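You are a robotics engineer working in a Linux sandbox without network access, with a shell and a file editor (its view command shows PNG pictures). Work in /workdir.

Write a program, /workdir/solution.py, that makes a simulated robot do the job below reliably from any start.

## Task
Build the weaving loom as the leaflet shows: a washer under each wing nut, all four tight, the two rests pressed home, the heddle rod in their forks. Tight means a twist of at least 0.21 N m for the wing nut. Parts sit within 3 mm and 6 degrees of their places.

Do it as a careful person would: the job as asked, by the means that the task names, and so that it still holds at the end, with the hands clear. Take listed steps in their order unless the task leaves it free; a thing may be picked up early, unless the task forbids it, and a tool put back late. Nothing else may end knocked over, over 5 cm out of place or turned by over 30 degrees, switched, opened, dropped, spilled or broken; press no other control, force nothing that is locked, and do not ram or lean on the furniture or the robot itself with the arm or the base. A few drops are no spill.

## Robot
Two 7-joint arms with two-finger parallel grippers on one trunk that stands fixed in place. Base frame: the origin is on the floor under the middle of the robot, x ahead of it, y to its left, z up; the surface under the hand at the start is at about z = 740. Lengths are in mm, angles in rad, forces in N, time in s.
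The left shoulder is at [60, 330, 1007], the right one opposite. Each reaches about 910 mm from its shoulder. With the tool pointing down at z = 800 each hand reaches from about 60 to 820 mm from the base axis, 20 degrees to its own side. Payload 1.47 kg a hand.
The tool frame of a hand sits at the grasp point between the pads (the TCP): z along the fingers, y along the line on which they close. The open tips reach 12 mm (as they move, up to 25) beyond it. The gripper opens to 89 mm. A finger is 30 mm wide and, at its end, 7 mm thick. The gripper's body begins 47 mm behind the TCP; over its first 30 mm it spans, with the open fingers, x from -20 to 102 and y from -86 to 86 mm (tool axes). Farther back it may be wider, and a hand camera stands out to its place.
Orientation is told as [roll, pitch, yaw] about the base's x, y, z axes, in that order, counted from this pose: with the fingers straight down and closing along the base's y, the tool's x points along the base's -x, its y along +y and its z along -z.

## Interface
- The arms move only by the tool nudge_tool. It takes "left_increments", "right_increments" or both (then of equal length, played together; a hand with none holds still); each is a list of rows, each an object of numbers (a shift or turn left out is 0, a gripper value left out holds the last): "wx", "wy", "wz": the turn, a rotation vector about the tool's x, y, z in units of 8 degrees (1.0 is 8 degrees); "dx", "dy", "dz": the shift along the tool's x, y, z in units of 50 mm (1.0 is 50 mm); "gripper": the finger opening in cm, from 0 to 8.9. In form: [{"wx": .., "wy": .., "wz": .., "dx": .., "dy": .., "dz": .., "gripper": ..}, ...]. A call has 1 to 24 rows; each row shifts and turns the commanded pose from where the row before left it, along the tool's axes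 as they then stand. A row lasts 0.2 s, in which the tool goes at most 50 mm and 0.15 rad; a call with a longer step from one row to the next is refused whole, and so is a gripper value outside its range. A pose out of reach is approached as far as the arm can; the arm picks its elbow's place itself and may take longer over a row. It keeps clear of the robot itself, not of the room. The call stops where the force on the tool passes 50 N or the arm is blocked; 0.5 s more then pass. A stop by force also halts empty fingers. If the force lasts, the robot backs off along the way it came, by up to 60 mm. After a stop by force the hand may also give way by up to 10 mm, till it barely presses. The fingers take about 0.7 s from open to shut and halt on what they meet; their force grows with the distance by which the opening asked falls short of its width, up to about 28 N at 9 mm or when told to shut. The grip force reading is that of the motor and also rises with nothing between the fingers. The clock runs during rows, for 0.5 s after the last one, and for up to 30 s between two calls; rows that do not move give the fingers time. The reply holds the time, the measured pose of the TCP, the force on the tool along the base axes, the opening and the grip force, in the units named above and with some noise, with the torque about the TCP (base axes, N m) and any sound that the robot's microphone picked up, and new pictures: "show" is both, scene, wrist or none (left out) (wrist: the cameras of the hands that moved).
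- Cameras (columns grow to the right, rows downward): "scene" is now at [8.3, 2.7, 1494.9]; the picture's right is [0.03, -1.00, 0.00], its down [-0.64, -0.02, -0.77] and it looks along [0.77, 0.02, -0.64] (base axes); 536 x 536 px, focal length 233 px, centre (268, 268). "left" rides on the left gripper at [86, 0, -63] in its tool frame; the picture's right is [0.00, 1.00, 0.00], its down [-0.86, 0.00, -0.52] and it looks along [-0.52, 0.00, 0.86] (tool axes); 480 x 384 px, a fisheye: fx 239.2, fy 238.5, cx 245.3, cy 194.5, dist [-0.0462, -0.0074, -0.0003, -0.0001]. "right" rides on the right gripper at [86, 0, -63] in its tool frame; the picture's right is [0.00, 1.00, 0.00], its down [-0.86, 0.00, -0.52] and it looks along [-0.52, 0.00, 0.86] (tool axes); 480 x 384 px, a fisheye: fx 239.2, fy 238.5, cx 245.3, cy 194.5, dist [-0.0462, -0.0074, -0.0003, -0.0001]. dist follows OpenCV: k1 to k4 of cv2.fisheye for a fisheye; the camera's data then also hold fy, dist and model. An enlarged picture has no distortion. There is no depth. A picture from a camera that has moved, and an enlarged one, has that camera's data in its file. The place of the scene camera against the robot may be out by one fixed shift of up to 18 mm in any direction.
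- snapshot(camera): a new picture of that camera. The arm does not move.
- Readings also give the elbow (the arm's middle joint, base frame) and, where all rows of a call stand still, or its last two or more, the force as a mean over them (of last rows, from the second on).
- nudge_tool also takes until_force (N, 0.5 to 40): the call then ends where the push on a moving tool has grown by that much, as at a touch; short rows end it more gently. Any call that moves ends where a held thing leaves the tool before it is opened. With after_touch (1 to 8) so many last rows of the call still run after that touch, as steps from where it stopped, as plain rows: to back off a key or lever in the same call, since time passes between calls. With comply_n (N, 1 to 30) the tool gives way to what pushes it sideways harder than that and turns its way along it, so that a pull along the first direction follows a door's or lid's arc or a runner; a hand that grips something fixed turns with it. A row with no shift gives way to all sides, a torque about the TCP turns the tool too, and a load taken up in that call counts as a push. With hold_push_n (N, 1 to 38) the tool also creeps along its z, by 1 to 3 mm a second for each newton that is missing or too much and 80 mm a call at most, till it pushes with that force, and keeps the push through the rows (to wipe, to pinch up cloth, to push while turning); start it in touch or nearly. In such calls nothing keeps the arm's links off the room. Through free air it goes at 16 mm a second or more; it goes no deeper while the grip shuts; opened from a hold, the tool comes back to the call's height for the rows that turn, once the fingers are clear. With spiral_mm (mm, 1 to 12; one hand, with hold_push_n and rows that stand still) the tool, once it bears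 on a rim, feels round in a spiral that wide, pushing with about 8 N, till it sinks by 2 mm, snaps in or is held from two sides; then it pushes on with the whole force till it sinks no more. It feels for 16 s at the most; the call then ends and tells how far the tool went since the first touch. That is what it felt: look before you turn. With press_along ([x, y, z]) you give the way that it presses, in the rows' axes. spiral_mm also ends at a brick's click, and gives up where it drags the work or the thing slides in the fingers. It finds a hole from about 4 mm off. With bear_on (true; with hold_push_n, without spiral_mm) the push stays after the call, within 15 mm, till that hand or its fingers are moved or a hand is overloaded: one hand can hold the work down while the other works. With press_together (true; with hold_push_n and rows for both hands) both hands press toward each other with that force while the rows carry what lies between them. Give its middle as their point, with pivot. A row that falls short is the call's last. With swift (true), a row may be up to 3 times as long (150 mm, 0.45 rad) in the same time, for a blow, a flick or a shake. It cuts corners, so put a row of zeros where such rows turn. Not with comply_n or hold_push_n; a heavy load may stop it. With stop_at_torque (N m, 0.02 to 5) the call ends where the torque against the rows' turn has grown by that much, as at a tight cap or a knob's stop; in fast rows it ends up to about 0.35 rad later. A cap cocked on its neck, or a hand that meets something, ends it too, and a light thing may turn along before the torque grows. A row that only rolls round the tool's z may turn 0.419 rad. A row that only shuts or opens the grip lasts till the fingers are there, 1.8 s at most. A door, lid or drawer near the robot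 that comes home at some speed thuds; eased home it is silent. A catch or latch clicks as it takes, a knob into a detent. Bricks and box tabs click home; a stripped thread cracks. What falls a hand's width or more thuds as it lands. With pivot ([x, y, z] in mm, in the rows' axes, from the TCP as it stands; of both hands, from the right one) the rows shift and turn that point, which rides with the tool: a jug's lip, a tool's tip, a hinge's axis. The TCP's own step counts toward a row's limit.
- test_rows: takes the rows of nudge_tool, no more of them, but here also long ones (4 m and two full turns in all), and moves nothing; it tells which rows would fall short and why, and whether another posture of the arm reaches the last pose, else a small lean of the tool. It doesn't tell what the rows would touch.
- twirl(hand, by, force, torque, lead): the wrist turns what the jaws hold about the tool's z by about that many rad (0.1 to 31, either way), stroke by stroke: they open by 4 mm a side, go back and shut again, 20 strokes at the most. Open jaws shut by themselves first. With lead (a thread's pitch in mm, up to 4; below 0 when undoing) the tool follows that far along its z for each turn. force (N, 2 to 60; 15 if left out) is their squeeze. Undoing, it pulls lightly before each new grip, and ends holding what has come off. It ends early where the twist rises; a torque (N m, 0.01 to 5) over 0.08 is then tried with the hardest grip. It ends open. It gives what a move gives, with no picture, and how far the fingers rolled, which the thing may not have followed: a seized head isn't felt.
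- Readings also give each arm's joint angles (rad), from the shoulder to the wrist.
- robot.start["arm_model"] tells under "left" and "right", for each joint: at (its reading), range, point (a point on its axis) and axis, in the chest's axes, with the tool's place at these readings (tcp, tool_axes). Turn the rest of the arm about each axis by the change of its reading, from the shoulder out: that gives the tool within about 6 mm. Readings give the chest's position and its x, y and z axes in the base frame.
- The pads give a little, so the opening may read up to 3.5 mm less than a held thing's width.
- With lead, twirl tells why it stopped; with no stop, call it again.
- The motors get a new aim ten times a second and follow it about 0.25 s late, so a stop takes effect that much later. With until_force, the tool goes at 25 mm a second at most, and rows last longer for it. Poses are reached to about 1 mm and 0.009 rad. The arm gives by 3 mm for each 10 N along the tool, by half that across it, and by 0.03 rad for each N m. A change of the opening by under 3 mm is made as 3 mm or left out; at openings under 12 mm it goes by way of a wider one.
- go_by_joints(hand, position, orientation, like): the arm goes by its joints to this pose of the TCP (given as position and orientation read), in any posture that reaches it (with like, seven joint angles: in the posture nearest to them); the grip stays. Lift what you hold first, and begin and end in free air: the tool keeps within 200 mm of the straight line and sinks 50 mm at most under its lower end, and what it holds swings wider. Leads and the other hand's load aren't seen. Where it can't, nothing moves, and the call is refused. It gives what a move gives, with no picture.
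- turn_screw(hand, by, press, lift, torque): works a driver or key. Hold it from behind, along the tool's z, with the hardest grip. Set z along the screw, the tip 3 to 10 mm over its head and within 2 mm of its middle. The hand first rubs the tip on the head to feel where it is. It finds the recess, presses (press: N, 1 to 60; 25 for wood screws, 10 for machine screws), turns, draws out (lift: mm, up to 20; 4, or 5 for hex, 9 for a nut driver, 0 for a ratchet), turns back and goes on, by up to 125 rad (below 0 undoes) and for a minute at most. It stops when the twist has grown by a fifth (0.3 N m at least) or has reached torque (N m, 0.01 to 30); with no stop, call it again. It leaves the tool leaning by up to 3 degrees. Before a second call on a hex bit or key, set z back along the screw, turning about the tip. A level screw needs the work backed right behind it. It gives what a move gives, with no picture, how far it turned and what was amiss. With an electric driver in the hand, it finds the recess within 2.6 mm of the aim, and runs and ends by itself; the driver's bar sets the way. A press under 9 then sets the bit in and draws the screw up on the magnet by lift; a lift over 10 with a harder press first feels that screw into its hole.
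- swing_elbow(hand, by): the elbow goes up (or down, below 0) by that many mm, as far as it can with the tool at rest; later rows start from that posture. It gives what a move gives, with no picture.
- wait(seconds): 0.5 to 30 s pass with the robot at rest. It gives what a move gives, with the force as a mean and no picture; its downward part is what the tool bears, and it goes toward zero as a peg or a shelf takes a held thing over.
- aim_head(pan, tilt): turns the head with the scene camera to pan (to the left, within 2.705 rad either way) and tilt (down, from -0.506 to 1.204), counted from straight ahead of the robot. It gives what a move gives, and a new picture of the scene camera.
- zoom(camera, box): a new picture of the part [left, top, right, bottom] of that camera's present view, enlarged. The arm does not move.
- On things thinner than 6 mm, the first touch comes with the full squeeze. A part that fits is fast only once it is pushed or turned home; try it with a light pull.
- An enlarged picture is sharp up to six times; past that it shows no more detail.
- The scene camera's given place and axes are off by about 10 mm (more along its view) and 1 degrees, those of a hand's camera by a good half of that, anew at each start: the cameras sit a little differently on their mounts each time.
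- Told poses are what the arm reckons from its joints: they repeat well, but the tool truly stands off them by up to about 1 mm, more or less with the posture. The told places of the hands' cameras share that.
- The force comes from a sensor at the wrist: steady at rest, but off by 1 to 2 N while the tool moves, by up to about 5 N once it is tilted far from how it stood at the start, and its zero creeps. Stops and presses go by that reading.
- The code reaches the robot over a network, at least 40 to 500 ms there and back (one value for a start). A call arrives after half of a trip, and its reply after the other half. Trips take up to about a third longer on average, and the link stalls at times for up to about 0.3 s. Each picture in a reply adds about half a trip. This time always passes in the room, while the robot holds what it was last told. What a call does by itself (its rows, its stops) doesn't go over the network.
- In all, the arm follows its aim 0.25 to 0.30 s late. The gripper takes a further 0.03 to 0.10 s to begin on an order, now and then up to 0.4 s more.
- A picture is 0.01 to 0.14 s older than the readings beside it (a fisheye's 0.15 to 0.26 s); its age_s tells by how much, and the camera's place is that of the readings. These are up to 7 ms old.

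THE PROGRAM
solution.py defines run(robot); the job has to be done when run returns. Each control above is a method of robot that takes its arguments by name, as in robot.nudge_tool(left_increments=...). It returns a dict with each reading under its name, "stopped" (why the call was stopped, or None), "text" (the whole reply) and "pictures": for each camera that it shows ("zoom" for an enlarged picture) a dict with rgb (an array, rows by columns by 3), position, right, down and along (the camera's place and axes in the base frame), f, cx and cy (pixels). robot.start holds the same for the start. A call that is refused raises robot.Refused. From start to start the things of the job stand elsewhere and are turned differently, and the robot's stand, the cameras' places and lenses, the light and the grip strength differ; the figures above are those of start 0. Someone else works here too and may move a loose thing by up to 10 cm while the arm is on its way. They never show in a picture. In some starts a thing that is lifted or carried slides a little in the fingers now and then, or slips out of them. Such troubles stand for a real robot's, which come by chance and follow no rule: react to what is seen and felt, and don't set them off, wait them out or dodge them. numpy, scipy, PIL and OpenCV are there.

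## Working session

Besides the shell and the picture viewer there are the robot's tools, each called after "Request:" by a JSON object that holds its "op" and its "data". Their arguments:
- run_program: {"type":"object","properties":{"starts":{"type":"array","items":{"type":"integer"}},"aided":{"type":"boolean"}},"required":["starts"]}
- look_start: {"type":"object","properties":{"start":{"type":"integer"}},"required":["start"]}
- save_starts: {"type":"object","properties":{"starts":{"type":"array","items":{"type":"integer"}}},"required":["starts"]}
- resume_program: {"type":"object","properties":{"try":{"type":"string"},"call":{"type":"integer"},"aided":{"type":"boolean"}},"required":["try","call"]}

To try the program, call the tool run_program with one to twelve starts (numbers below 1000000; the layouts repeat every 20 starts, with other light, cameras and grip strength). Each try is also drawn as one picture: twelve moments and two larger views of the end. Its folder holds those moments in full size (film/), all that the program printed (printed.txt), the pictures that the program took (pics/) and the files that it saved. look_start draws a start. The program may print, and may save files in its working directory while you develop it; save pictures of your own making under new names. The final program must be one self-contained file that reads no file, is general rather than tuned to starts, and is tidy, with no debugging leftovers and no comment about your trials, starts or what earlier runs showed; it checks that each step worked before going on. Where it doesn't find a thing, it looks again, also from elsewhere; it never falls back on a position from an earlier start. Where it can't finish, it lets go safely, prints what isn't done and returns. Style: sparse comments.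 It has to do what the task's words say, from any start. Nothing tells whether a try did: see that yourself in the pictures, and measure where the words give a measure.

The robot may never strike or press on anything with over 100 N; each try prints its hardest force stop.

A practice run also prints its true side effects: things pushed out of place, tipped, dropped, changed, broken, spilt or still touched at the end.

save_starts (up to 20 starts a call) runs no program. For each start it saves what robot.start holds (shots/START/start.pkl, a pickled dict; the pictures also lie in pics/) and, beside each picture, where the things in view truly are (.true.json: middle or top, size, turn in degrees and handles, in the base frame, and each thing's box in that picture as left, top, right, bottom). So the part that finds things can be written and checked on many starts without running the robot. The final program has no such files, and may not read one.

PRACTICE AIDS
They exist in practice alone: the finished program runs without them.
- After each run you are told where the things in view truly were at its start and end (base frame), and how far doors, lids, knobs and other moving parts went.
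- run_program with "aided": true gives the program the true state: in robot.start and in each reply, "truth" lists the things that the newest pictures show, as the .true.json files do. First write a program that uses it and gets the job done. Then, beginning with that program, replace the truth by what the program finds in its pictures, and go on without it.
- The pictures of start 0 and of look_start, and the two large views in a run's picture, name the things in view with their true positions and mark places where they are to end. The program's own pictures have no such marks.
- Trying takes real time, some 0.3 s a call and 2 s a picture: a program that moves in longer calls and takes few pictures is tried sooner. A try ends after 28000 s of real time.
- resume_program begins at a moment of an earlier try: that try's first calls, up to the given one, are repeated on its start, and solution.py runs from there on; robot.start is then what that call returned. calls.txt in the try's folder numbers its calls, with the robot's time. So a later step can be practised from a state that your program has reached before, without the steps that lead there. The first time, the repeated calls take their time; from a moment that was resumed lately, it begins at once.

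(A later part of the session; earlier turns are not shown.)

```bash
cd /workdir && cat plan.py work.py
```

```text
from hand import *
from collections import namedtuple
from itertools import product

PAD_HALF, PAD_INSET = 14.5, 1.4
Carry = namedtuple('Carry', 'cost thing hand grip tool opening grasp goal release')


def both(*values):
    return (0.0,) + tuple(s * v for v in values for s in (1, -1))


def frames(R, places):
    T = np.tile(frame(R), (len(places), 1, 1))
    T[:, :3, 3] = places
    return T


def distance(boxes, P):
    """The least distance, along an axis, of these points from these boxes."""
    return min([np.maximum(b[:, 0] - P, P - b[:, 1]).max(1).min() for b in boxes]) if len(P) else np.inf


class Grip:
    """A way to hold a kind: the pads close along axis on an anchor, which lies one of these margins inside them."""

    def __init__(self, axis, width, anchors, margins, pitches=(0.0,), rolls=(0.0,), floor=1.5, cost=0.0, slack=14):
        self.axis, self.width, self.floor, self.slack = axis, width, floor, slack
        self.anchors = np.array(anchors, float)
        self.turns = [(turn([0, p, 0]), turn([r, 0, 0]), cost + 1.6 * abs(p) + 8 * abs(r)) for p, r in product(pitches, rolls)]
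        seats = np.array([(x, m) for m in margins for x in both(7.0, PAD_HALF - m)])
        self.seats = np.c_[seats[:, 0], np.zeros(len(seats)), tip_depth(width) - PAD_INSET - seats[:, 1]]
        self.seat_costs = 2 * (1 - seats[:, 1] / margins[0]) ** 2 + 0.6 * (seats[:, 0] / 12) ** 4
        tips = np.vstack([p[p[:, 2] > 0] for p in finger_parts(width)[:2]])
        tips = tips[np.abs(tips[:, 1]) > width / 2 + 3]
        body = np.vstack([box(*b) for b in hand_boxes(width + slack)[:4]])
        self.lows = np.vstack([tips, body])
        self.heights = np.r_[np.full(len(tips), floor), np.full(len(body), 5.0)]

    def poses(self, T):
        """Costs, tool poses, and those poses square to the thing, as it sits once the pads have closed."""
        anchors = apply(T, self.anchors)[:, None]
        costs = (np.linalg.norm(self.anchors - self.anchors[0], axis=1)[:, None] / 40 + self.seat_costs).ravel()
        for sign, (pitch, roll, cost) in product((1, -1), self.turns):
            y = sign * T[:3, :3] @ self.axis
            z = unit(y[2] * y - UP)
            square = np.stack([np.cross(y, z), y, z], 1) @ pitch
            if abs(y[2]) < 0.7 and abs((square @ roll)[2, 1]) < 0.6:
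                yield (costs + cost,) + tuple(frames(R, (anchors - self.seats @ R.T).reshape(-1, 3)) for R in (square @ roll, square))


def bar_grip(width, height, margins):
    return Grip(Y, width, [(x, 0, height) for x in both(25, 50, 70)], margins, both(0.15, 0.3, 0.45), both(0.1, 0.2, 0.3))


LEANS = both(0.15, 0.3, 0.45, 0.6, 0.75, 0.9, 1.05, 1.17)
NUT_WINGS = Grip(Y, 2.5, [(0, 0, 14.5)], [3.8])
GRIPS = {
    rail: [bar_grip(32, 10, [5.5, 3, 1])],
    beam: [bar_grip(30, 8, [4.5, 2, 0.5])],
    rod: [bar_grip(22, 0, [6.5, 4.5, 3])],
    washer: [Grip(Y, 18.06, [(0, 0, 0.8)], [3.0, 2.3], both(0.12, 0.25, 0.38, 0.5))],
    nut: [Grip(X, 31.8, [(0, 0, NUT_TIP)], [4, 3, 2.5, 2.1, 1.7], LEANS, both(0.1, 0.2), floor=-0.2, slack=9)],
    rest: [Grip(X, 40, [(0, 0, z) for z in (24, 16, 31)], [7, 5, 4, 3], LEANS, both(0.15), floor=0.8),
           Grip(Y, 16, [(0, 0, 17)], [7, 4], LEANS, cost=0.3),
           Grip(UP, 50, [(0, 0, 13)], [5, 3], both(0.2), cost=3.0)],
}
LYING = {nut: [turn([np.radians(116), 0, 0])], rest: [turn([s * np.pi / 2, 0, 0]) for s in (1, -1)]}


class Planner:
    def __init__(self, bench, hands):
        self.bench, self.hands = bench, hands
        self.failed = []

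    def clear_of_room(self, grip, tools):
        clear = (tools[:, 2, 2] < -0.22) & ((tools[:, 2, :3] @ grip.lows.T - grip.heights).min(1) + tools[:, 2, 3] >= TABLE_Z)
        P = grip.lows @ tools[clear, :3, :3].transpose(0, 2, 1) + tools[clear, None, :3, 3]
        clear[clear] = ((P[..., 2] - self.bench.ground(P, 1.5) >= grip.heights) & (P[..., 0] < self.bench.wall)).all(1)
        return clear

    def crowding(self, grip, tool, own, others):
        """A cost for how little room the hand has there, and the opening that suits it; None if it has no room."""
        back = inv(tool)
        own, others = apply(back, own), apply(back, others)
        others = others[(np.abs(others - [35, 0, -50]) < [80, 90, 110]).all(1)]
        for slack, cost in ((grip.slack, 0.0), (8, 0.3), (5.5, 1.0)):
            boxes = hand_boxes(grip.width + slack)
            fingers = boxes[[5, 6, 8, 9]]
            fingers[0, 1, 0], fingers[2, 1, 1] = grip.width / 2, -grip.width / 2
            fingers[[0, 2], 2, 1] = tip_depth(grip.width)
            near = min(distance(fingers, others), distance(boxes[[0, 1, 2, 3, 4, 7, 10]], np.vstack([own, others])) - 3)
            if near > (3.0 if slack > 6 else 0.8):
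                return cost + 0.3 * max(3 - near, 0), grip.width + slack
        return None

    def strain(self, hand, tool):
        """A cost for how hard the pose is on the arm; None if it is out of reach or the arm would touch something."""
        q = hand.arm.posture(tool) if hand.arm.slack(tool) > 7 else None
        if q is None:
            return None
        centres, radii = hand.arm.balls(q)
        centres += tool[:3, 3] - hand.arm.forward(q)[0][:3, 3]
        room = min((centres[:, 2] - radii - self.bench.ground(centres, 40)).min(), (self.bench.wall - centres[:, 0] - radii).min())
        low = centres[:, 2] - radii < SWING_Z
        if low.any():
            room = min([room] + [(t.gap(centres[low]) - radii[low]).min() for t in self.bench.things]
                       + [(600 - np.abs(centres[low, 1] - self.bench.board[1, 3]) - radii[low]).min()])
        if room < 12:
            return None
        tried = sum(h is hand and angle_of(T[:3, :3].T @ tool[:3, :3]) < 0.2 and np.linalg.norm((T - tool)[:3, 3]) < 15 for h, T in self.failed)
        return (max(25 - hand.arm.slack(tool), 0) / 25 + max(abs(q[6]) - 2.4, 0) + max(30 - room, 0) / 30
                + 0.05 * np.abs(q - LIKED).sum() + 1.2 * tried)

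    def surroundings(self, thing, place):
        return np.vstack([t.points for t in self.bench.near(place, 260, [thing])] + [np.zeros((1, 3))])

    def carries(self, thing, T, goals, grips, hands=None, limit=np.inf):
        """The cheapest way to take the thing at T and bring it to one of the (cost, pose) goals with one grip."""
        picks = []
        for grip in grips if goals else ():
            for costs, tools, squares in grip.poses(T):
                picks += [(costs[k], grip, tools[k], squares[k]) for k in np.flatnonzero(self.clear_of_room(grip, tools))]
        points = thing.kind.points[::3]
        others = self.surroundings(thing, T[:3, 3])
        goal_costs, poses = np.array([g[0] for g in goals]), np.array([g[1] for g in goals])
        around, best = {}, None
        for cost, grip, tool, square in sorted(picks, key=lambda p: p[0]):
            if cost + goal_costs.min() >= limit - 0.5:
                break
            ends = poses @ inv(T) @ square
            end_costs = goal_costs + 0.5 * np.arccos(np.clip(-ends[:, 2, 2], -1, 1))
            ks = np.flatnonzero(self.clear_of_room(grip, ends) & (cost + end_costs < limit))
            room = self.crowding(grip, tool, apply(T, points), others) if len(ks) else None
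            for hand in (hands or self.hands) if room else ():
                near = ks[hand.arm.slack(ends[ks]) > 7]
                strain = self.strain(hand, tool) if len(near) else None
                if strain is None:
                    continue
                there = inv(hand.aim) @ tool
                so_far = cost + room[0] + strain + 0.5 * (angle_of(there[:3, :3]) > 0.3 or np.linalg.norm(there[:3, 3]) > 120)
                for k in near[np.argsort(end_costs[near])]:
                    if so_far + end_costs[k] >= limit - 0.2:
                        break
                    strain = self.strain(hand, ends[k])
                    if strain is not None and so_far + end_costs[k] + strain < limit:
                        if k not in around:
                            around[k] = self.surroundings(thing, poses[k][:3, 3])
                        release = self.crowding(grip, ends[k], apply(poses[k], points), around[k])
                        total = so_far + end_costs[k] + strain + release[0] if release else np.inf
                        if total < limit:
                            best, limit = Carry(total, thing, hand, grip, tool, room[1], inv(square) @ T, poses[k], release[1]), total
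        return best

    def laid(self, kind, R, place):
        """The pose with these axes that has the middle over the place and the lowest point on the ground."""
        T = frame(R, np.r_[place[:2], 0] - R @ kind.middle)
        return lifted(T, self.bench.ground(place) - apply(T, kind.shape.V)[:, 2].min())

    def free_places(self, count, thing=None):
        """Bare places on the table before the board, the handiest first."""
        long = thing is not None and thing.kind.radius > 60
        places = apply(self.bench.board, grid([-235, -275, -315, -355], np.arange(-400, 401, 50.0), 0).reshape(-1, 3))
        reach = np.linspace(-1, 1, 15)[:, None] * Y * (thing.kind.radius if long else 30)
        others = [t for t in self.bench.things if t is not thing or not long]
        handy = [440, thing.middle[1] if long else 0]
        free = (p for p in sorted(places, key=lambda p: np.linalg.norm(p[:2] - handy))
                if p[0] > 310 and min(t.gap(p + reach).min() for t in others) > (45 if long else 60))
        return [p for p, _ in zip(free, range(count))]

    def resting_poses(self, thing, count):
        """Poses on bare places in which the thing lies steadily."""
        if thing.kind is washer:
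            places = [apply(self.bench.board, [x, STRIP_Y, 8]) for x in np.arange(-120, 61, 30.0)]
            return [frame(self.bench.board[:3, :3] @ rz(a), p) for p in places for a in (0, np.pi)
                    if np.linalg.norm(thing.middle - p) > 20 and all(t.gap(p)[0] > 18 for t in self.bench.all(washer) if t is not thing)]
        if thing.kind in LYING:
            turns = [rz(a) @ R for a in np.arange(8) * np.pi / 4 for R in LYING[thing.kind]]
            turns += [R @ rz(np.pi) for R in turns]
        else:
            turns = [rz(a) for a in (np.pi / 2, -np.pi / 2)]
        return [self.laid(thing.kind, R, p) for p in self.free_places(count, thing) for R in turns]

    def upright_goals(self):
        """Poses on a bare place from which a wing nut that is let go comes to stand on its foot."""
        return [(2 * tilt ** 2, self.laid(nut, rz(yaw) @ turn([tilt, 0, 0]), p)) for p in self.free_places(3)
                for yaw in np.arange(12) * np.pi / 6 for tilt in both(0.3, 0.45, 0.56, 0.65, 0.72)]

    def cheapest(self, things, goals_of, grips, limit=np.inf):
        best = None
        for thing in things:
            best = self.carries(thing, thing.T, goals_of(thing), grips, limit=best.cost if best else limit) or best
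        return best

    def first_carry(self, things, goals, grips):
        """A carry of one of the things to a goal, else to a place from which one is possible; and whether it is the former."""
        def stops(thing):
            poses = self.resting_poses(thing, 2)
            if thing.kind in LYING:
                return [(3.0, T) for T in poses]
            onward = [(self.carries(thing, T, goals, grips), T) for T in poses]
            return [(carry.cost + 1.5, T) for carry, T in onward if carry]

        direct = self.cheapest(things, lambda thing: goals, grips, 9)
        if direct and direct.cost < 5.5:
            return direct, True
        stop = self.cheapest(things, stops, GRIPS[things[0].kind], direct.cost if direct else 14)
        return (stop, False) if stop else (direct, True)

    def push(self, things):
        """A thing, a hand and the ends of a stroke by which the shut fingers push that thing into the open."""
        boxes, best = hand_boxes(0), None
        sole = box((-16, 16), (-7, 7), (0,))
        built = np.vstack([t.points for t in self.bench.things if t.built])
        for thing, yaw, quarter in product(things, np.arange(16) * np.pi / 8, range(4)):
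            d, R = rz(yaw) @ X, pointing(yaw + quarter * np.pi / 2)
            everything = np.vstack([self.surroundings(thing, thing.middle), thing.points])
            after = thing.points + 25 * d
            inset = (np.abs(apply(inv(self.bench.board), after)[:, :2]) - [180, 440]).max(1)
            room = min([t.gap(after).min() for t in self.bench.near(thing.middle, 90, [thing])] + [25])
            if after[:, 0].max() > self.bench.wall - 40 or (inset.max() > -8 and inset.min() < 8):
                continue
            for back in np.arange(12, 60, 3.0):
                line = thing.middle + np.linspace(-back, 25 - back + 6, 5)[:, None] * d
                floor = self.bench.ground((line[:, None] + sole @ R.T).reshape(-1, 3), 2).max()
                tools = frames(R, line * [1, 1, 0] + (floor + 2 + tip_depth(0)) * UP)
                if distance(boxes, apply(inv(tools[0]), everything)) > 3:
                    break
            else:
                continue
            if (distance(boxes, apply(inv(tools[2]), thing.points)) > 0 or room < 0
                    or min(distance(boxes, apply(inv(T), built)) for T in tools) < 2):
                continue
            for hand in self.hands:
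                strains = [self.strain(hand, T) for T in tools[[0, -1]]]
                if None not in strains and (best is None or sum(strains) - room / 5 < best[0]):
                    best = sum(strains) - room / 5, thing, hand, tools[0], tools[-1]
        return best[1:] if best else None
from plan import *

QUARTER = frame(rz(np.pi / 2))
HALF = frame(rz(np.pi))


class Worker:
    """Finds, takes and puts down things with either hand."""

    def __init__(self, robot):
        self.robot, self.state = robot, dict(robot.start)
        self.hands = [Hand(robot, self.state, name) for name in ('left', 'right')]
        self.busy = list(self.hands)
        self.bench = self.planner = self.carry = None
        self.surveys = 0

    def park(self, hand):
        hand.travel(frame(pointing(0, 0.1), [380, 520 * hand.side, 980]), self.bench.wall)

    def go(self, hand, goal, **how):
        for other in self.busy:
            if other is not hand:
                self.park(other)
        self.busy = [hand]
        hand.travel(goal, self.bench.wall, **how)

    def prepare(self):
        try:
            self.bench = Bench([View(picture) for picture in self.state['pictures'].values()])
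        except Trouble:
            views = []
            for hand in self.hands:
                hand.travel(frame(pointing(0, 0.2), [480, 280 * hand.side, 1080]))
                views.append(hand.view(self.robot.snapshot(camera=hand.name)['pictures'][hand.name]))
            self.bench = Bench(views)
        self.planner = Planner(self.bench, self.hands)
        for hand in self.hands:
            hand.study_fingers()
        self.busy, views = [], []
        for hand in self.hands:
            middle = apply(self.bench.board, [-70, 330 * hand.side, 0])
            self.go(hand, hand.above(hand.eye_pose(middle, 2.2 * hand.side, 200), 0), opening=89)
            side = [hand.look(middle + [x, 0, 0], 130) for x in (-40, 160)]
            tiles = self.overview(hand, 0)
            board = refine(side + tiles, BOARD, self.bench.board, [20, 20, 0, 0, 0, 3], 25, step=12)[0]
            hand.fix, self.bench.holders.T, _ = hand.fit_mount(hand.fix, 5, [side, tiles], board)
            hand.cast = self.bench.cast(tiles)
            for view in tiles:
                view.T, view.cast = view.told @ hand.fix, hand.cast
            views += tiles
        self.take_stock(views)

    def overview(self, hand, variant):
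        """Enlarged pictures of the hand's half of the table; each variant is taken from another place."""
        x, y, yaw = ((-130, 250, 0), (-180, 150, 0.7), (-150, 330, -0.7))[variant % 3]
        place = apply(self.bench.board, [x, y * hand.side, 310])
        self.go(hand, hand.above(frame(pointing(yaw * hand.side, 0.2), place), 0), opening=89)
        return [hand.look(apply(self.bench.board, [x, y * hand.side, 0]), 125) for x in (-290, -70, 110) for y in (110, 330, 520)]

    def survey(self):
        self.surveys += 1
        self.take_stock([view for hand in self.hands for view in self.overview(hand, self.surveys)])

    def take_stock(self, views):
        bench = self.bench
        bench.things = [t for t in bench.things if t.built]
        for kind in (rail, beam, rod, nut, rest, washer):
            bench.search(views, kind, kind.count - len(bench.all(kind)), bench.board[:2, 3] - [420, 560], (600, 1110))

    def pictures_of(self, hand, thing):
        if thing.kind.radius < 60:
            return [hand.look(thing.points, 9)]
        along = thing.kind.points[:, 0]
        return [hand.look(thing.points[s * along > 20], 8) for s in (1, -1)]

    def inspect(self, hand, thing):
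        """Measures where a loose thing lies from where the hand is."""
        bench, views = self.bench, self.pictures_of(hand, thing)
        if thing.kind in LYING:
            found, sure = bench.best_pose(views, thing.kind, thing.middle, [thing], guess=thing.T)
            T, good = found.T, sure > (0.25 if same_turn(found.T[:3, :3], thing.T[:3, :3], 0.15) else 0.4)
        else:
            flat = [0, 0, 0] if thing.kind is washer else [3, 3, 3] if thing.kind is not rod else [0, 0, 3]
            trial = Thing(thing.kind, bench.fit(views, thing, [5, 5, 1.5] + flat, 6 if thing.kind.radius > 60 else 3.5)[0])
            trial.T, met = bench.fit(views, trial, [2, 2, 0.7] + flat, 1.5, skip=[thing], plain=True)
            trial.T = levelled(trial)
            bench.set_down(trial, views[0], 4, [thing])
            T, met = bench.fit(views, trial, [2, 2, 0.7, 0.2, 0.2, flat[2]], 1.5, skip=[thing], plain=True)
            good = met > 0.55
        if not good:
            raise Lost(f'a {thing.kind.name} is not where it was')
        thing.T, thing.studied = T, True

    def study(self, thing):
        """Looks closely, from two sides, at a small thing and those of its kind next to it."""
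        bench, kind = self.bench, thing.kind
        group = [t for t in bench.all(kind, built=False) if not t.studied and np.linalg.norm(t.middle - thing.middle) < 2 * kind.radius]
        points = np.vstack([t.points for t in group])
        stands = [(hand, hand.eye_pose(points.mean(0) + 25 * rz(yaw) @ X, yaw, 160)) for hand in self.hands for yaw in (0.0, -0.7, 0.7)]
        hand, stand = max(stands, key=lambda s: min(s[0].arm.slack(s[1]), 60) + 20 * (s[0] in self.busy) - 20 * abs(s[1][1, 0]))
        self.go(hand, hand.above(stand, 0), opening=89)
        views = [hand.look(points, 0.6 * kind.radius)]
        aside = max((hand.aim @ frame(p=70 * s * Y) for s in (1, -1)), key=hand.arm.slack)
        hand.insist(hand.move(hand.above(aside, 0), pause=2))
        views.append(hand.look(points, 0.6 * kind.radius))
        bench.things = [t for t in bench.things if t not in group]
        found = bench.search(views, kind, len(group), points.min(0)[:2] - 15, np.ptp(points, axis=0)[:2] + 30)
        for t in found:
            better, sure = bench.best_pose(views, kind, t.middle, [t], guess=t.T)
            t.T, t.studied = better.T, sure > 0.25
        if sum(t.studied for t in found) < len(group):
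            raise Lost(f'a {kind.name} is not where it was')

    def regard(self, hand):
        """Measures how the load sits in the hand."""
        thing, views = hand.load, self.pictures_of(hand, hand.load)
        thing.T = views[0].tool @ hand.grasp
        long, pinched = thing.kind.radius > 60, hand.opening < 5
        spread = [0.7, 0.7, 0.5, 1, 1, 1] if pinched else [2, 2, 2] + [4 if long else 12] * 3
        T, met = self.bench.fit(views, thing, spread, 4 if long else 2, step=2 if pinched else 4, plain=pinched)
        if met < 0.7 and thing.kind in LYING and not pinched:
            T = self.bench.best_pose(views, thing.kind, thing.middle, [thing], guess=T, held=True)[0].T
            T = min((T, T @ HALF), key=lambda option: angle_of(option[:3, :3].T @ thing.T[:3, :3]))
        elif met < 0.7 and not pinched:
            wider = self.bench.fit(views, thing, 3 * np.array(spread), 14 if long else 5, rounds=9)
            T = wider[0] if wider[1] > met else T
        thing.T = T
        thing.T, met = self.bench.fit(views, thing, spread, 1.2, plain=True)
        if met < 0.45:
            raise Lost(f'the {thing.kind.name} is not to be seen in the hand')
        hand.grasp = inv(views[0].tool) @ thing.T

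    def lower(self, hand, goal, beyond=0.0, force=3.5):
        """Goes down to the pose, slowly at last, and stops at a touch; tells how far above the pose it ends."""
        end = shifted(hand.aim, goal[:3, 3] - hand.pose[:3, 3])
        slow = lifted(end, min(4, hand.aim[2, 3] - end[2, 3]))
        hand.follow(hand.way(hand.aim, slow, 10) + hand.way(slow, lifted(end, -beyond), 1), until_force=force)
        return hand.pose[2, 3] - goal[2, 3]

    def line_up(self, hand, goal, height, within=0.35, **how):
        """Goes to that height straight above the pose, exactly."""
        over = lifted(goal, height)
        hand.insist(hand.move(over, pause=1, **how))
        hand.settle(over, within, hand.load.kind.radius if hand.load else 30)

    def rise(self, hand, height):
        goal = hand.above(hand.aim, height)
        for _ in range(2):
            first = lifted(hand.aim, min(10, height))
            stopped = hand.follow(hand.way(hand.aim, first, 4) + hand.way(first, goal, 20), pause=2)
            if not stopped:
                break
        hand.insist(stopped)

    def approach(self, carry):
        """Looks at the thing from above its grip; gives the same carry for where it truly lies, if there is one."""
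        hand, thing = carry.hand, carry.thing
        self.go(hand, hand.above(carry.tool, 70 if thing.kind.radius > 60 else 42), opening=carry.opening)
        self.inspect(hand, thing)
        exact = self.planner.carries(thing, thing.T, [(0, carry.goal), (0, carry.goal @ HALF)], [carry.grip], [hand], carry.cost + 3)
        if exact and angle_of(exact.tool[:3, :3].T @ carry.tool[:3, :3]) < 0.4 and np.linalg.norm((exact.tool - carry.tool)[:3, 3]) < 60:
            return exact
        self.planner.failed.append((hand, carry.tool))
        return None

    def clasp(self, carry):
        """Goes down around the thing and grips it; tells whether that worked."""
        hand, grip = carry.hand, carry.grip
        self.line_up(hand, carry.tool, 35, openings={0: carry.opening})
        tips = apply(carry.tool, grip.lows)
        grounded = (tips[:, 2] - self.bench.ground(tips, 1.5)).min() < 0.8
        for other in self.bench.near(carry.thing.middle, carry.thing.kind.radius + 5):
            other.studied &= other.gap(carry.thing.points).min() > 4
        if self.lower(hand, carry.tool, 2.0 * grounded) < 2.5:
            if not hand.grip(max(grip.width - 9, 0)) and max(grip.width - 4, 1.5) < hand.opening < grip.width + 2:
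                self.carry = carry
                hand.load, hand.grasp = carry.thing, inv(hand.pose) @ carry.tool @ carry.grasp
                hand.grasp[1, 3] = carry.grasp[1, 3]
                return True
            hand.grip(carry.opening)
        self.planner.failed.append((hand, carry.tool))
        self.rise(hand, 45)
        return False

    def let_go(self, hand, opening, height=50):
        hand.load = None
        hand.grip(opening)
        self.rise(hand, height)

    def put(self, carry, within=0.8):
        """Sets the load down at the carry's goal and sees how it lies."""
        hand, thing = carry.hand, carry.thing
        planned = carry.goal @ inv(carry.grasp)
        self.go(hand, hand.above(planned, 35))
        self.regard(hand)
        tool = carry.goal @ inv(hand.grasp)
        if thing.kind in LYING:
            held, within = planned @ hand.grasp, 3
            tool = shifted(planned, (self.planner.laid(thing.kind, held[:3, :3], apply(carry.goal, thing.kind.middle)) - held)[:3, 3])
        self.line_up(hand, tool, 8, within, step=10, until_force=5)
        if self.lower(hand, tool, 0.7 if thing.kind is nut else 2.0) > 6:
            raise Trouble(f'something is in the way of the {thing.kind.name}')
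        self.let_go(hand, carry.release)
        self.inspect(hand, thing)

    def put_back(self, hand):
        """Sets the load down where it was taken, or failing that where it is."""
        try:
            if hand.pose[2, 3] > self.carry.tool[2, 3] + 3:
                self.go(hand, hand.above(self.carry.tool, 45))
                hand.insist(hand.move(lifted(self.carry.tool, 30)))
        except Trouble as trouble:
            print(trouble)
        if hand.load:
            P = hand.load.points
            self.lower(hand, lifted(hand.pose, -(P[:, 2] - self.bench.ground(P)).min()), 2.0)
            self.let_go(hand, self.carry.opening)

    def push_free(self, things):
        """Pushes one of the things, none of which can be gripped, into the open."""
        stroke = self.planner.push(things)
        if stroke is None:
            raise Trouble(f'there is no way to take a {things[0].kind.name}')
        thing, hand, start, end = stroke
        self.go(hand, hand.above(start, 45), opening=0)
        self.line_up(hand, start, 40, 0.6)
        self.planner.failed.append((hand, start))
        if self.lower(hand, start) < 2:
            hand.shift((end - start)[:3, 3], step=4, until_force=10)
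            thing.T = shifted(thing.T, 0.8 * (hand.pose - start)[:3, 3] * [1, 1, 0])
            hand.shift(0.1 * (start - end)[:3, 3])
        self.rise(hand, 45)
        for other in self.bench.near(thing.middle, 50):
            other.studied = False

    def loose(self, kind, suits=lambda thing: True):
        """The loose things of a kind; those that may lie in any way have been looked at closely."""
        while kind in LYING and any(not t.studied for t in self.bench.all(kind, built=False)):
            self.study(next(t for t in self.bench.all(kind, built=False) if not t.studied))
        return [t for t in self.bench.all(kind, built=False) if suits(t)]

    def fetch(self, kind, goals, grips=None, suits=lambda thing: True):
        """Ends with a thing of the kind in a hand, in a grip that suits one of the (cost, pose) goals."""
        for _ in range(10):
            things = self.loose(kind, suits)
            if not things:
                raise Lost(f'a {kind.name} is missing')
            carry, final = self.planner.first_carry(things, goals, grips or GRIPS[kind])
            if carry is None:
                self.push_free(things)
                continue
            carry = self.approach(carry)
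            if carry and self.clasp(carry):
                self.rise(carry.hand, 45)
                self.regard(carry.hand)
                if final:
                    return carry
                self.put(carry)
        raise Trouble(f'a {kind.name} could not be taken')
```

```bash
cd /workdir && cat job.py
```

```text
from work import *

BEAM_TOP = RAIL_H + BEAM_H
CORNERS = np.array([(s * HOLE_X, t * STUD_X, STUD_TOP) for s in (1, -1) for t in (1, -1)])
WRIST, AROUND_NUT, FORK = 2.93, 42, 8
TIGHT = 0.3


def either_way(T):
    return [(0.0, T), (0.0, T @ HALF)]


def any_way(place):
    return [(0.0, frame(rz(a), place)) for a in np.arange(12) * np.pi / 6]


def nearer_way(T, like):
    return min((T, T @ HALF), key=lambda option: angle_of(option[:3, :3].T @ like[:3, :3]))


def upright(thing):
    return thing.T[2, 2] > 0.98


class Loom(Worker):
    """The site is a frame on the board with the rails along its y. Slots count from far to near and from left to right."""

    def mounted(self, kind, slot):
        return next((t for t in self.bench.all(kind, built=True) if t.slot == slot), None)

    def mount(self, thing, slot):
        thing.built, thing.slot = True, slot

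    def stud_tops(self):
        return np.array([top for side in (0, 1) for top in
                         sorted(apply(self.mounted(rail, side).T, [(s * STUD_X, 0, STUD_TOP) for s in (1, -1)]), key=lambda p: -p[1])])

    def place(self, kind, slot):
        """Where a part belongs, as the rails lie now."""
        if kind is rail:
            return self.site @ frame(p=(HOLE_X, -HOLE_X)[slot] * X) @ QUARTER
        if kind is rest:
            return self.mounted(rail, slot).T @ frame(p=RAIL_H * UP)
        tops = self.stud_tops()
        if kind in (washer, nut):
            return frame(p=tops[slot] + (BEAM_TOP + WASHER_H * (kind is nut) - STUD_TOP) * UP)
        a, b = tops[[slot, slot + 2]] if kind is beam else (tops[:2].mean(0), tops[2:].mean(0))
        return frame(heading(a - b), (a + b) / 2 + (RAIL_H + 28 * (kind is rod) - STUD_TOP) * UP)

    def move_loom(self, by):
        for t in self.bench.things[1:]:
            t.T = by @ t.T if t.built else t.T
        self.site = by @ self.site

    def refit(self, views, point, reach=4.0, around=45):
        """Moves the loom's parts to suit these views of what lies around the point."""
        centre = frame(p=point)
        near = self.bench.near(point, around + 45)
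        parts = [t for t in near if t.built and t.kind in (rail, beam, washer) and t.gap(point)[0] < around]
        sights = [[v.behind([t for t in near if t is not own]) for v in views] for own in parts]

        def moved(x):
            return nudged(centre, np.r_[x[:3], 0, 0, x[3]]) @ inv(centre)

        def place(x):
            play = {beam: moved(np.r_[x[4:6], 0, x[6]]), washer: moved(np.r_[x[7:9], 0, 0])}
            return [(v, t.kind.shape, moved(x) @ play.get(t.kind, np.eye(4)) @ t.T) for t, sight in zip(parts, sights) for v in sight]

        x, met = fit(place, [reach, reach, 1.2, 0.4 * reach, 0.6, 0.6, 1, 0.3, 0.3], reach, rounds=8, plain=True)
        if met < 0.45:
            raise Lost('the frame is not where it was')
        self.move_loom(moved(x))

    def choose_site(self):
        def cost(site):
            tools = frames(pointing(0), apply(site, CORNERS + [0, 0, 35]))
            slack = np.max([hand.arm.slack(tools) for hand in self.hands], 0).min()
            x, y = (site[:3, 3] - self.bench.board[:3, 3])[:2]
            blocking = sum(self.in_the_way(t, site) for t in self.bench.things[1:])
            return 0.4 * max(20 - slack, 0) + blocking + abs(x + 55) / 50 + abs(y - 30) / 200

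        self.site = min((self.bench.board @ frame(p=[x, y, 0]) for x in (-68, -62, -55) for y in range(-20, 150, 10)), key=cost)

    def in_the_way(self, thing, site):
        return (not thing.built and thing.kind is not rail
                and (np.abs(apply(inv(site), thing.points)[:, :2]) < [HOLE_X + 24, 146]).all(1).any())

    def put_aside(self, thing, suits):
        goals = [(0.2 * abs(T[0, 3] - 440) / 40, T) for T in self.planner.resting_poses(thing, 3)]
        self.put(self.fetch(thing.kind, goals, suits=suits))

    def lay_rails(self):
        for _ in range(10):
            blocking = [t for t in self.bench.things if self.in_the_way(t, self.site)]
            slots = [side for side in (0, 1) if not self.mounted(rail, side)]
            if not slots:
                return
            if blocking:
                self.put_aside(blocking[0], lambda t: self.in_the_way(t, self.site))
                continue
            if len(self.loose(rail)) < len(slots):
                raise Lost('a rail is missing')
            options = []
            for thing, side in product(self.loose(rail), slots):
                place = Thing(rail, self.place(rail, side))
                if all(place.gap(t.points).min() > 5 for t in self.bench.all(rail) if t is not thing):
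                    carry = self.planner.carries(thing, thing.T, either_way(place.T), GRIPS[rail])
                    options.append((carry.cost if carry else 99, thing, side))
            if not options:
                thing = min(self.loose(rail), key=lambda t: t.middle[0])
                self.put_aside(thing, lambda t: t is thing)
                continue
            _, thing, side = min(options, key=lambda o: o[0])
            self.put(self.fetch(rail, either_way(self.place(rail, side)), suits=lambda t: t is thing), 0.35)
            self.mount(thing, side)
            self.site = nearer_way(thing.T, self.place(rail, side)) @ inv(self.place(rail, side)) @ self.site
        raise Trouble('the rails could not be laid')

    def measure_rails(self):
        """Looks straight down on each stud with one hand; tells how far the near studs are from their places."""
        stands = {hand: [hand.eye_pose(top, 0, 125) for top in self.stud_tops()] for hand in self.hands}
        hand = max(self.hands, key=lambda h: min(h.arm.slack(T) for T in stands[h]))
        self.go(hand, hand.above(stands[hand][0], 0), opening=89)
        views = {}
        for k in (0, 1, 3, 2):
            hand.insist(hand.move(hand.above(stands[hand][k], 0), pause=2))
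            views[k] = hand.look(self.stud_tops()[k] - (STUD_TOP - RAIL_H) * UP, 42)
        for side in (0, 1):
            thing = self.mounted(rail, side)
            for reach in (4, 1.2):
                thing.T, met = self.bench.fit([views[2 * side], views[2 * side + 1]], thing, [3, 3, 1, 0.1, 0.1, 2], reach, plain=reach < 2)
            if met < 0.5:
                raise Lost('a rail has been moved')
        tops = self.stud_tops()
        self.site = frame(heading(tops[0] - tops[1]), np.r_[tops[:2, :2].mean(0), BOARD_Z]) @ inv(QUARTER) @ frame(p=-HOLE_X * X)
        for t in self.bench.things:
            if t.built and t.kind in (beam, washer, nut):
                T = self.place(t.kind, t.slot)
                t.T = T if t.kind is not nut else shifted(t.T, (T - t.T)[:3, 3] * [1, 1, 0])
        return (apply(inv(self.site), tops) - CORNERS)[2:, :2]

    def slide_rail(self, thing, change):
        """Slides a rail over the board by that small change of its pose."""
        carry = self.planner.carries(thing, thing.T, [(0, thing.T)], GRIPS[rail])
        carry = carry and self.approach(carry)
        if carry and self.clasp(carry):
            hand = carry.hand
            self.regard(hand)
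            tool = change @ carry.tool @ carry.grasp @ inv(hand.grasp)
            tool = frame(rz(yaw_of(tool @ inv(hand.pose))) @ hand.pose[:3, :3], np.r_[tool[:2, 3], hand.pose[2, 3]])
            hand.insist(hand.move(tool, step=1, pause=1))
            hand.settle(tool, 0.3, STUD_X)
            self.let_go(hand, carry.release)

    def true_rails(self):
        """Sees that the rails lie parallel, level with each other and as far apart as the beams' holes."""
        framed = bool(self.bench.all(beam, built=True))
        for _ in range(5):
            off = self.measure_rails()
            if abs(off[:, 1].mean()) < (1.8 if framed else 1.4) and (framed or np.abs(off[:, 0]).max() < 1.3):
                return
            thing = self.mounted(rail, 1)
            goal = shifted(thing.T, -off[:, 1].mean() * self.site[:3, 1]) if framed else self.place(rail, 1)
            self.slide_rail(thing, nearer_way(goal, thing.T) @ inv(thing.T))
        raise Trouble('the rails do not lie true')

    def lay_beam(self, end):
        if self.mounted(beam, end):
            return
        carry = self.fetch(beam, either_way(self.place(beam, end)))
        hand, entry = carry.hand, STUD_TOP - RAIL_H

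        def tool():
            return nearer_way(self.place(beam, end), carry.goal) @ inv(hand.grasp)

        for _ in range(4):
            self.go(hand, hand.above(shifted(tool(), (-45, 45)[end] * Y), entry + 22))
            self.regard(hand)
            tops = self.stud_tops()[[end, end + 2]]
            self.refit([hand.look(top, 30) for top in tops], tops.mean(0), 3, HOLE_X)
            self.line_up(hand, tool(), entry + 22, 5)
            self.line_up(hand, tool(), entry + 3, 0.3, step=10)
            if self.lower(hand, lifted(tool(), entry - 5), force=4) < 1.5 and self.lower(hand, tool(), 1.5, force=7) < 2:
                self.let_go(hand, carry.release)
                carry.thing.T = self.place(beam, end)
                self.mount(carry.thing, end)
                return
            self.rise(hand, entry + 20)
        raise Trouble('a beam does not go onto its studs')

    def sight_stud(self, hand, corner, last=None):
        """Measures a stud from two sides, turning the wrist in between and at last to that angle."""
        top, last = self.stud_tops()[corner], hand.joints[6] if last is None else last
        views = []
        for angle in (last - 1.4 * np.sign(last), last):
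            hand.insist(hand.follow(hand.wound(angle), pause=2))
            views.append(hand.look(top - 10 * UP, 24))
        self.refit(views, top)
        return self.stud_tops()[corner]

    def put_washer(self, corner):
        if self.mounted(washer, corner):
            return
        carry = self.fetch(washer, any_way(self.stud_tops()[corner] - 6 * UP))
        hand, thing = carry.hand, carry.thing
        for _ in range(4):
            self.go(hand, hand.above(carry.goal @ inv(hand.grasp), 35))
            top = self.sight_stud(hand, corner)
            self.regard(hand)
            tool = frame(rz(yaw_of(thing.T)), top) @ inv(hand.grasp)
            self.line_up(hand, tool, 3, 0.3, step=10)
            if self.lower(hand, lifted(tool, -7), force=4.5) < 3:
                self.let_go(hand, carry.release, 30)
                thing.T = self.place(washer, corner)
                if self.bench.fit(self.pictures_of(hand, thing), thing, [0.7, 0.7, 0.5, 0, 0, 0], 1.5, plain=True)[1] < 0.45:
                    raise Lost('a washer does not lie on its beam')
                self.mount(thing, corner)
                return
            self.rise(hand, 25)
        raise Trouble('a washer does not go onto its stud')

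    def stand_nut(self, goals):
        """Sees to it that a wing nut stands on its foot where it can be taken by its wings."""
        for _ in range(6):
            standing = self.loose(nut, upright)
            if self.planner.cheapest(standing, lambda thing: goals, [NUT_WINGS]):
                return
            self.put(self.fetch(nut, self.planner.upright_goals()))
        raise Trouble('a wing nut does not stand up')

    def start_nut(self, corner):
        if self.mounted(nut, corner):
            return
        goals = any_way(self.stud_tops()[corner])
        self.stand_nut(goals)
        carry = self.fetch(nut, goals, [NUT_WINGS], upright)
        hand, thing = carry.hand, carry.thing
        for _ in range(3):
            self.go(hand, hand.above(carry.goal @ inv(carry.grasp), 30))
            top = self.sight_stud(hand, corner, WRIST)
            self.regard(hand)
            if np.linalg.norm(hand.grasp[:2, 3]) > 2 or not upright(thing):
                raise Trouble('a wing nut has slid in the fingers')
            tool = shifted(hand.aim, top - apply(hand.aim, hand.grasp[:3, 3]))
            self.line_up(hand, tool, 2.5, 0.3, step=10)
            if self.lower(hand, lifted(tool, -3), 3, force=3) < 1:
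                self.mount(thing, corner)
                hand.follow(hand.wound(-WRIST, 0.3), hold_push_n=3)
                hand.load, hand.aim = None, hand.pose
                hand.grip(AROUND_NUT)
                thing.T = frame(rz(yaw_of(thing.T)), np.r_[top[:2], thing.T[2, 3]])
                return
            self.rise(hand, 25)
        raise Trouble('a wing nut does not go onto its stud')

    def gauge_nut(self, hand, corner):
        """Measures a nut on its stud; tells how high it stands over the washer."""
        thing, under, across = self.mounted(nut, corner), self.mounted(washer, corner), self.mounted(beam, corner % 2)
        view = hand.look(thing.points, 10)
        found = []
        for angle in both(0.4, 0.8, 1.2, 1.57)[:-1]:
            trial = Thing(nut, thing.T @ frame(rz(angle)))
            sights = view, view.behind([trial]), view.behind([trial, under])

            def place(x):
                poses = (nudged(trial.T, np.r_[0, 0, x[3], 0, 0, x[4]]), shifted(under.T, np.r_[x[5:7], 0]),
                         nudged(across.T, np.r_[x[7:9], 0, 0, 0, x[9]]))
                return [(v, shape, shifted(T, x[:3])) for v, shape, T in zip(sights, (NUT, WASHER, BEAM), poses)]

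            x, met = fit(place, [2, 2, 0.5, 2, 20, 0.25, 0.25, 0.4, 0.4, 1.5], 3, rounds=8, plain=True)
            trial.T = place(x)[0][2]
            found.append((met * agreement(view, trial, []), x[:3], trial.T))
            if found[-1][0] > 0.55:
                break
        sure, by, T = max(found, key=lambda f: f[0])
        if sure < 0.3:
            raise Lost('a wing nut is not to be seen on its stud')
        self.move_loom(frame(p=by))
        thing.T = T
        return T[2, 3] - under.T[2, 3] - WASHER_H

    def over_nut(self, corner):
        """Brings a hand, open and upright, around the wings of a nut on its stud."""
        thing = self.mounted(nut, corner)
        tool = frame(pointing(0), thing.T[:3, 3] + 36 * UP)
        hand = max(self.hands, key=lambda h: min(h.arm.slack(tool), 40) + 20 * (h in self.busy))
        if np.linalg.norm((hand.pose - tool)[:3, 3]) > 5:
            self.go(hand, hand.above(tool, 30), opening=AROUND_NUT)
            self.gauge_nut(hand, corner)
            tool = frame(pointing(0), thing.T[:3, 3] + 36 * UP)
            self.line_up(hand, tool, 20)
            if self.lower(hand, tool) > 2:
                raise Trouble('the hand does not get around a wing nut')
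        return hand

    def align_with(self, hand, corner, low):
        """Turns the open hand along the wings, with its last joint from that angle up; tells the nut's height."""
        thing = self.mounted(nut, corner)

        def wind():
            aligned = hand.joints[6] - yaw_of(hand.pose) + yaw_of(thing.T)
            angle = min(low + (aligned - low) % np.pi, WRIST)
            if abs(angle - hand.joints[6]) > 0.05:
                hand.insist(hand.follow(hand.wound(angle), pause=2))

        wind()
        gap = self.gauge_nut(hand, corner)
        wind()
        hand.settle(frame(pointing(yaw_of(hand.aim)), thing.T[:3, 3] + (10.5 + tip_depth(FORK)) * UP), 0.6)
        return gap

    def run_down(self, corner):
        """Spins the nut down with the fingers loosely astride its wings, until it bears on the washer."""
        thing, hand = self.mounted(nut, corner), self.over_nut(corner)
        gaps = []
        for _ in range(20):
            far = thing.T[2, 3] - self.place(nut, corner)[2, 3] > 1.7
            gaps.append(self.align_with(hand, corner, WRIST - np.pi + (0.6 if far else 0.1)))
            hand.grip(FORK)
            stopped = hand.follow(hand.wound(-WRIST, 0.41 if gaps[-1] > 1.7 else 0.1), stop_at_torque=0.07)
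            thing.T = frame(rz(yaw_of(hand.pose) + 0.15), thing.T[:3, 3] - np.clip(gaps[-1], 0, 1) * UP)
            hand.aim = hand.pose
            hand.grip(AROUND_NUT)
            if stopped and self.gauge_nut(hand, corner) < 0.7:
                return
            if len(gaps) > 4 and gaps[-1] > gaps[-5] - 0.8:
                break
        raise Trouble('a wing nut does not run down its thread')

    def tighten(self, corner):
        thing, hand = self.mounted(nut, corner), self.over_nut(corner)
        self.align_with(hand, corner, -0.8)
        hand.grip(0)
        hand.follow([hand.aim] * 5, hold_push_n=20)
        hand.aim = hand.pose
        hand.follow([hand.aim] * 3)
        zero = hand.reading('ft_torque')[2]
        for _ in range(30):
            hand.insist(hand.follow(hand.rolled(0.04), pause=3))
            twist = hand.reading('ft_torque')[2] - zero
            if twist > TIGHT:
                break
        thing.T = frame(rz(yaw_of(hand.pose)), thing.T[:3, 3])
        hand.move(hand.pose, pause=1)
        self.let_go(hand, AROUND_NUT, 30)
        self.gauge_nut(hand, corner)
        if twist < TIGHT:
            raise Trouble('a wing nut does not get tight')

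    def put_rest(self, side):
        if self.mounted(rest, side):
            return
        carry = self.fetch(rest, either_way(lifted(self.place(rest, side), 3)))
        hand, thing = carry.hand, carry.thing

        def tool():
            return nearer_way(self.place(rest, side), carry.goal) @ inv(hand.grasp)

        for _ in range(3):
            self.go(hand, hand.above(tool(), 50))
            middle = self.place(rest, side)[:3, 3]
            self.refit([hand.look(middle, 35)], middle, 3)
            self.regard(hand)
            self.line_up(hand, tool(), 14.5, 0.35, step=10)
            if self.lower(hand, tool(), force=10) < 10:
                self.mount(thing, side)
                self.let_go(hand, carry.release)
                return
            self.rise(hand, 30)
        raise Trouble('a rest does not go into its holes')

    def press_rest(self, side):
        thing, home = self.mounted(rest, side), self.place(rest, side)
        tool = frame(pointing(yaw_of(self.site)), home[:3, 3] + (38 + tip_depth(24)) * UP)
        hand = max(self.hands, key=lambda h: min(h.arm.slack(tool), 40) + 20 * (h in self.busy))
        self.go(hand, hand.above(tool, 45), opening=24)
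        self.line_up(hand, tool, 20)
        self.lower(hand, tool, 2)
        for force in (10, 20, 30, 38):
            hand.follow([hand.aim] * 8, hold_push_n=force)
            hand.aim = hand.pose
        self.rise(hand, 45)
        thing.T = self.bench.fit(self.pictures_of(hand, thing), Thing(rest, home), [1, 1, 3, 2, 2, 2], 4, skip=[thing], plain=True)[0]

    def put_rod(self):
        if self.mounted(rod, 0):
            return
        carry = self.fetch(rod, either_way(self.place(rod, 0)))
        hand = carry.hand

        def tool():
            return nearer_way(self.place(rod, 0), carry.goal) @ inv(hand.grasp)

        self.go(hand, hand.above(shifted(tool(), -45 * Y), 45))
        self.regard(hand)
        middles = np.array([self.place(rest, side)[:3, 3] for side in (0, 1)])
        self.refit([hand.look(middle + 15 * UP, 40) for middle in middles], middles.mean(0), 3, HOLE_X)
        self.line_up(hand, tool(), 45, 5)
        self.line_up(hand, tool(), 18, 0.4, step=10)
        if self.lower(hand, tool(), 2, force=5) > 2.5:
            raise Trouble('the rod does not go into the forks')
        self.let_go(hand, carry.release)
        carry.thing.T = self.place(rod, 0)
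        self.mount(carry.thing, 0)

    def take_stock(self, views):
        built = [t for t in self.bench.things[1:] if t.built]
        if any(t.kind is beam for t in built):
            self.refit(views, self.site[:3, 3], 12, 200)
        else:
            for thing in built:
                thing.T, met = self.bench.fit(views, thing, [4, 4, 1, 0.1, 0.1, 2], 4)
                thing.built = met > 0.5
        super().take_stock(views)

    def free_hands(self):
        for hand in self.hands:
            if hand.load and not hand.load.built:
                self.put_back(hand)
            elif hand.pose[2, 3] < SWING_Z:
                self.let_go(hand, max(hand.opening + 5, AROUND_NUT * (hand.opening < 12)))

    def persist(self, step, *slot):
        """Does a step; after a mishap it puts down what it holds, looks at everything anew and tries again."""
        for attempt in range(5):
            try:
                if attempt:
                    self.free_hands()
                    self.survey()
                return step(*slot)
            except Trouble as trouble:
                print(trouble)
        raise Trouble('gave up')

    def steps(self):
        yield 'find the parts', self.prepare
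        yield 'choose the site', self.choose_site
        yield 'lay the rails', self.lay_rails
        yield 'lay the rails true', self.true_rails
        for end in range(2):
            yield f'lay beam {end + 1}', self.lay_beam, end
        for corner in range(4):
            yield f'put on washer {corner + 1}', self.put_washer, corner
        for corner in range(4):
            yield f'start wing nut {corner + 1}', self.start_nut, corner
            yield f'run down wing nut {corner + 1}', self.run_down, corner
        yield 'square the frame', self.true_rails
        for corner in (0, 2, 1, 3):
            yield f'tighten wing nut {corner + 1}', self.tighten, corner
        yield 'square the frame', self.measure_rails
        for side in range(2):
            yield f'set in rest {side + 1}', self.put_rest, side
            yield f'press home rest {side + 1}', self.press_rest, side
        yield 'lay the heddle rod in the forks', self.put_rod
```

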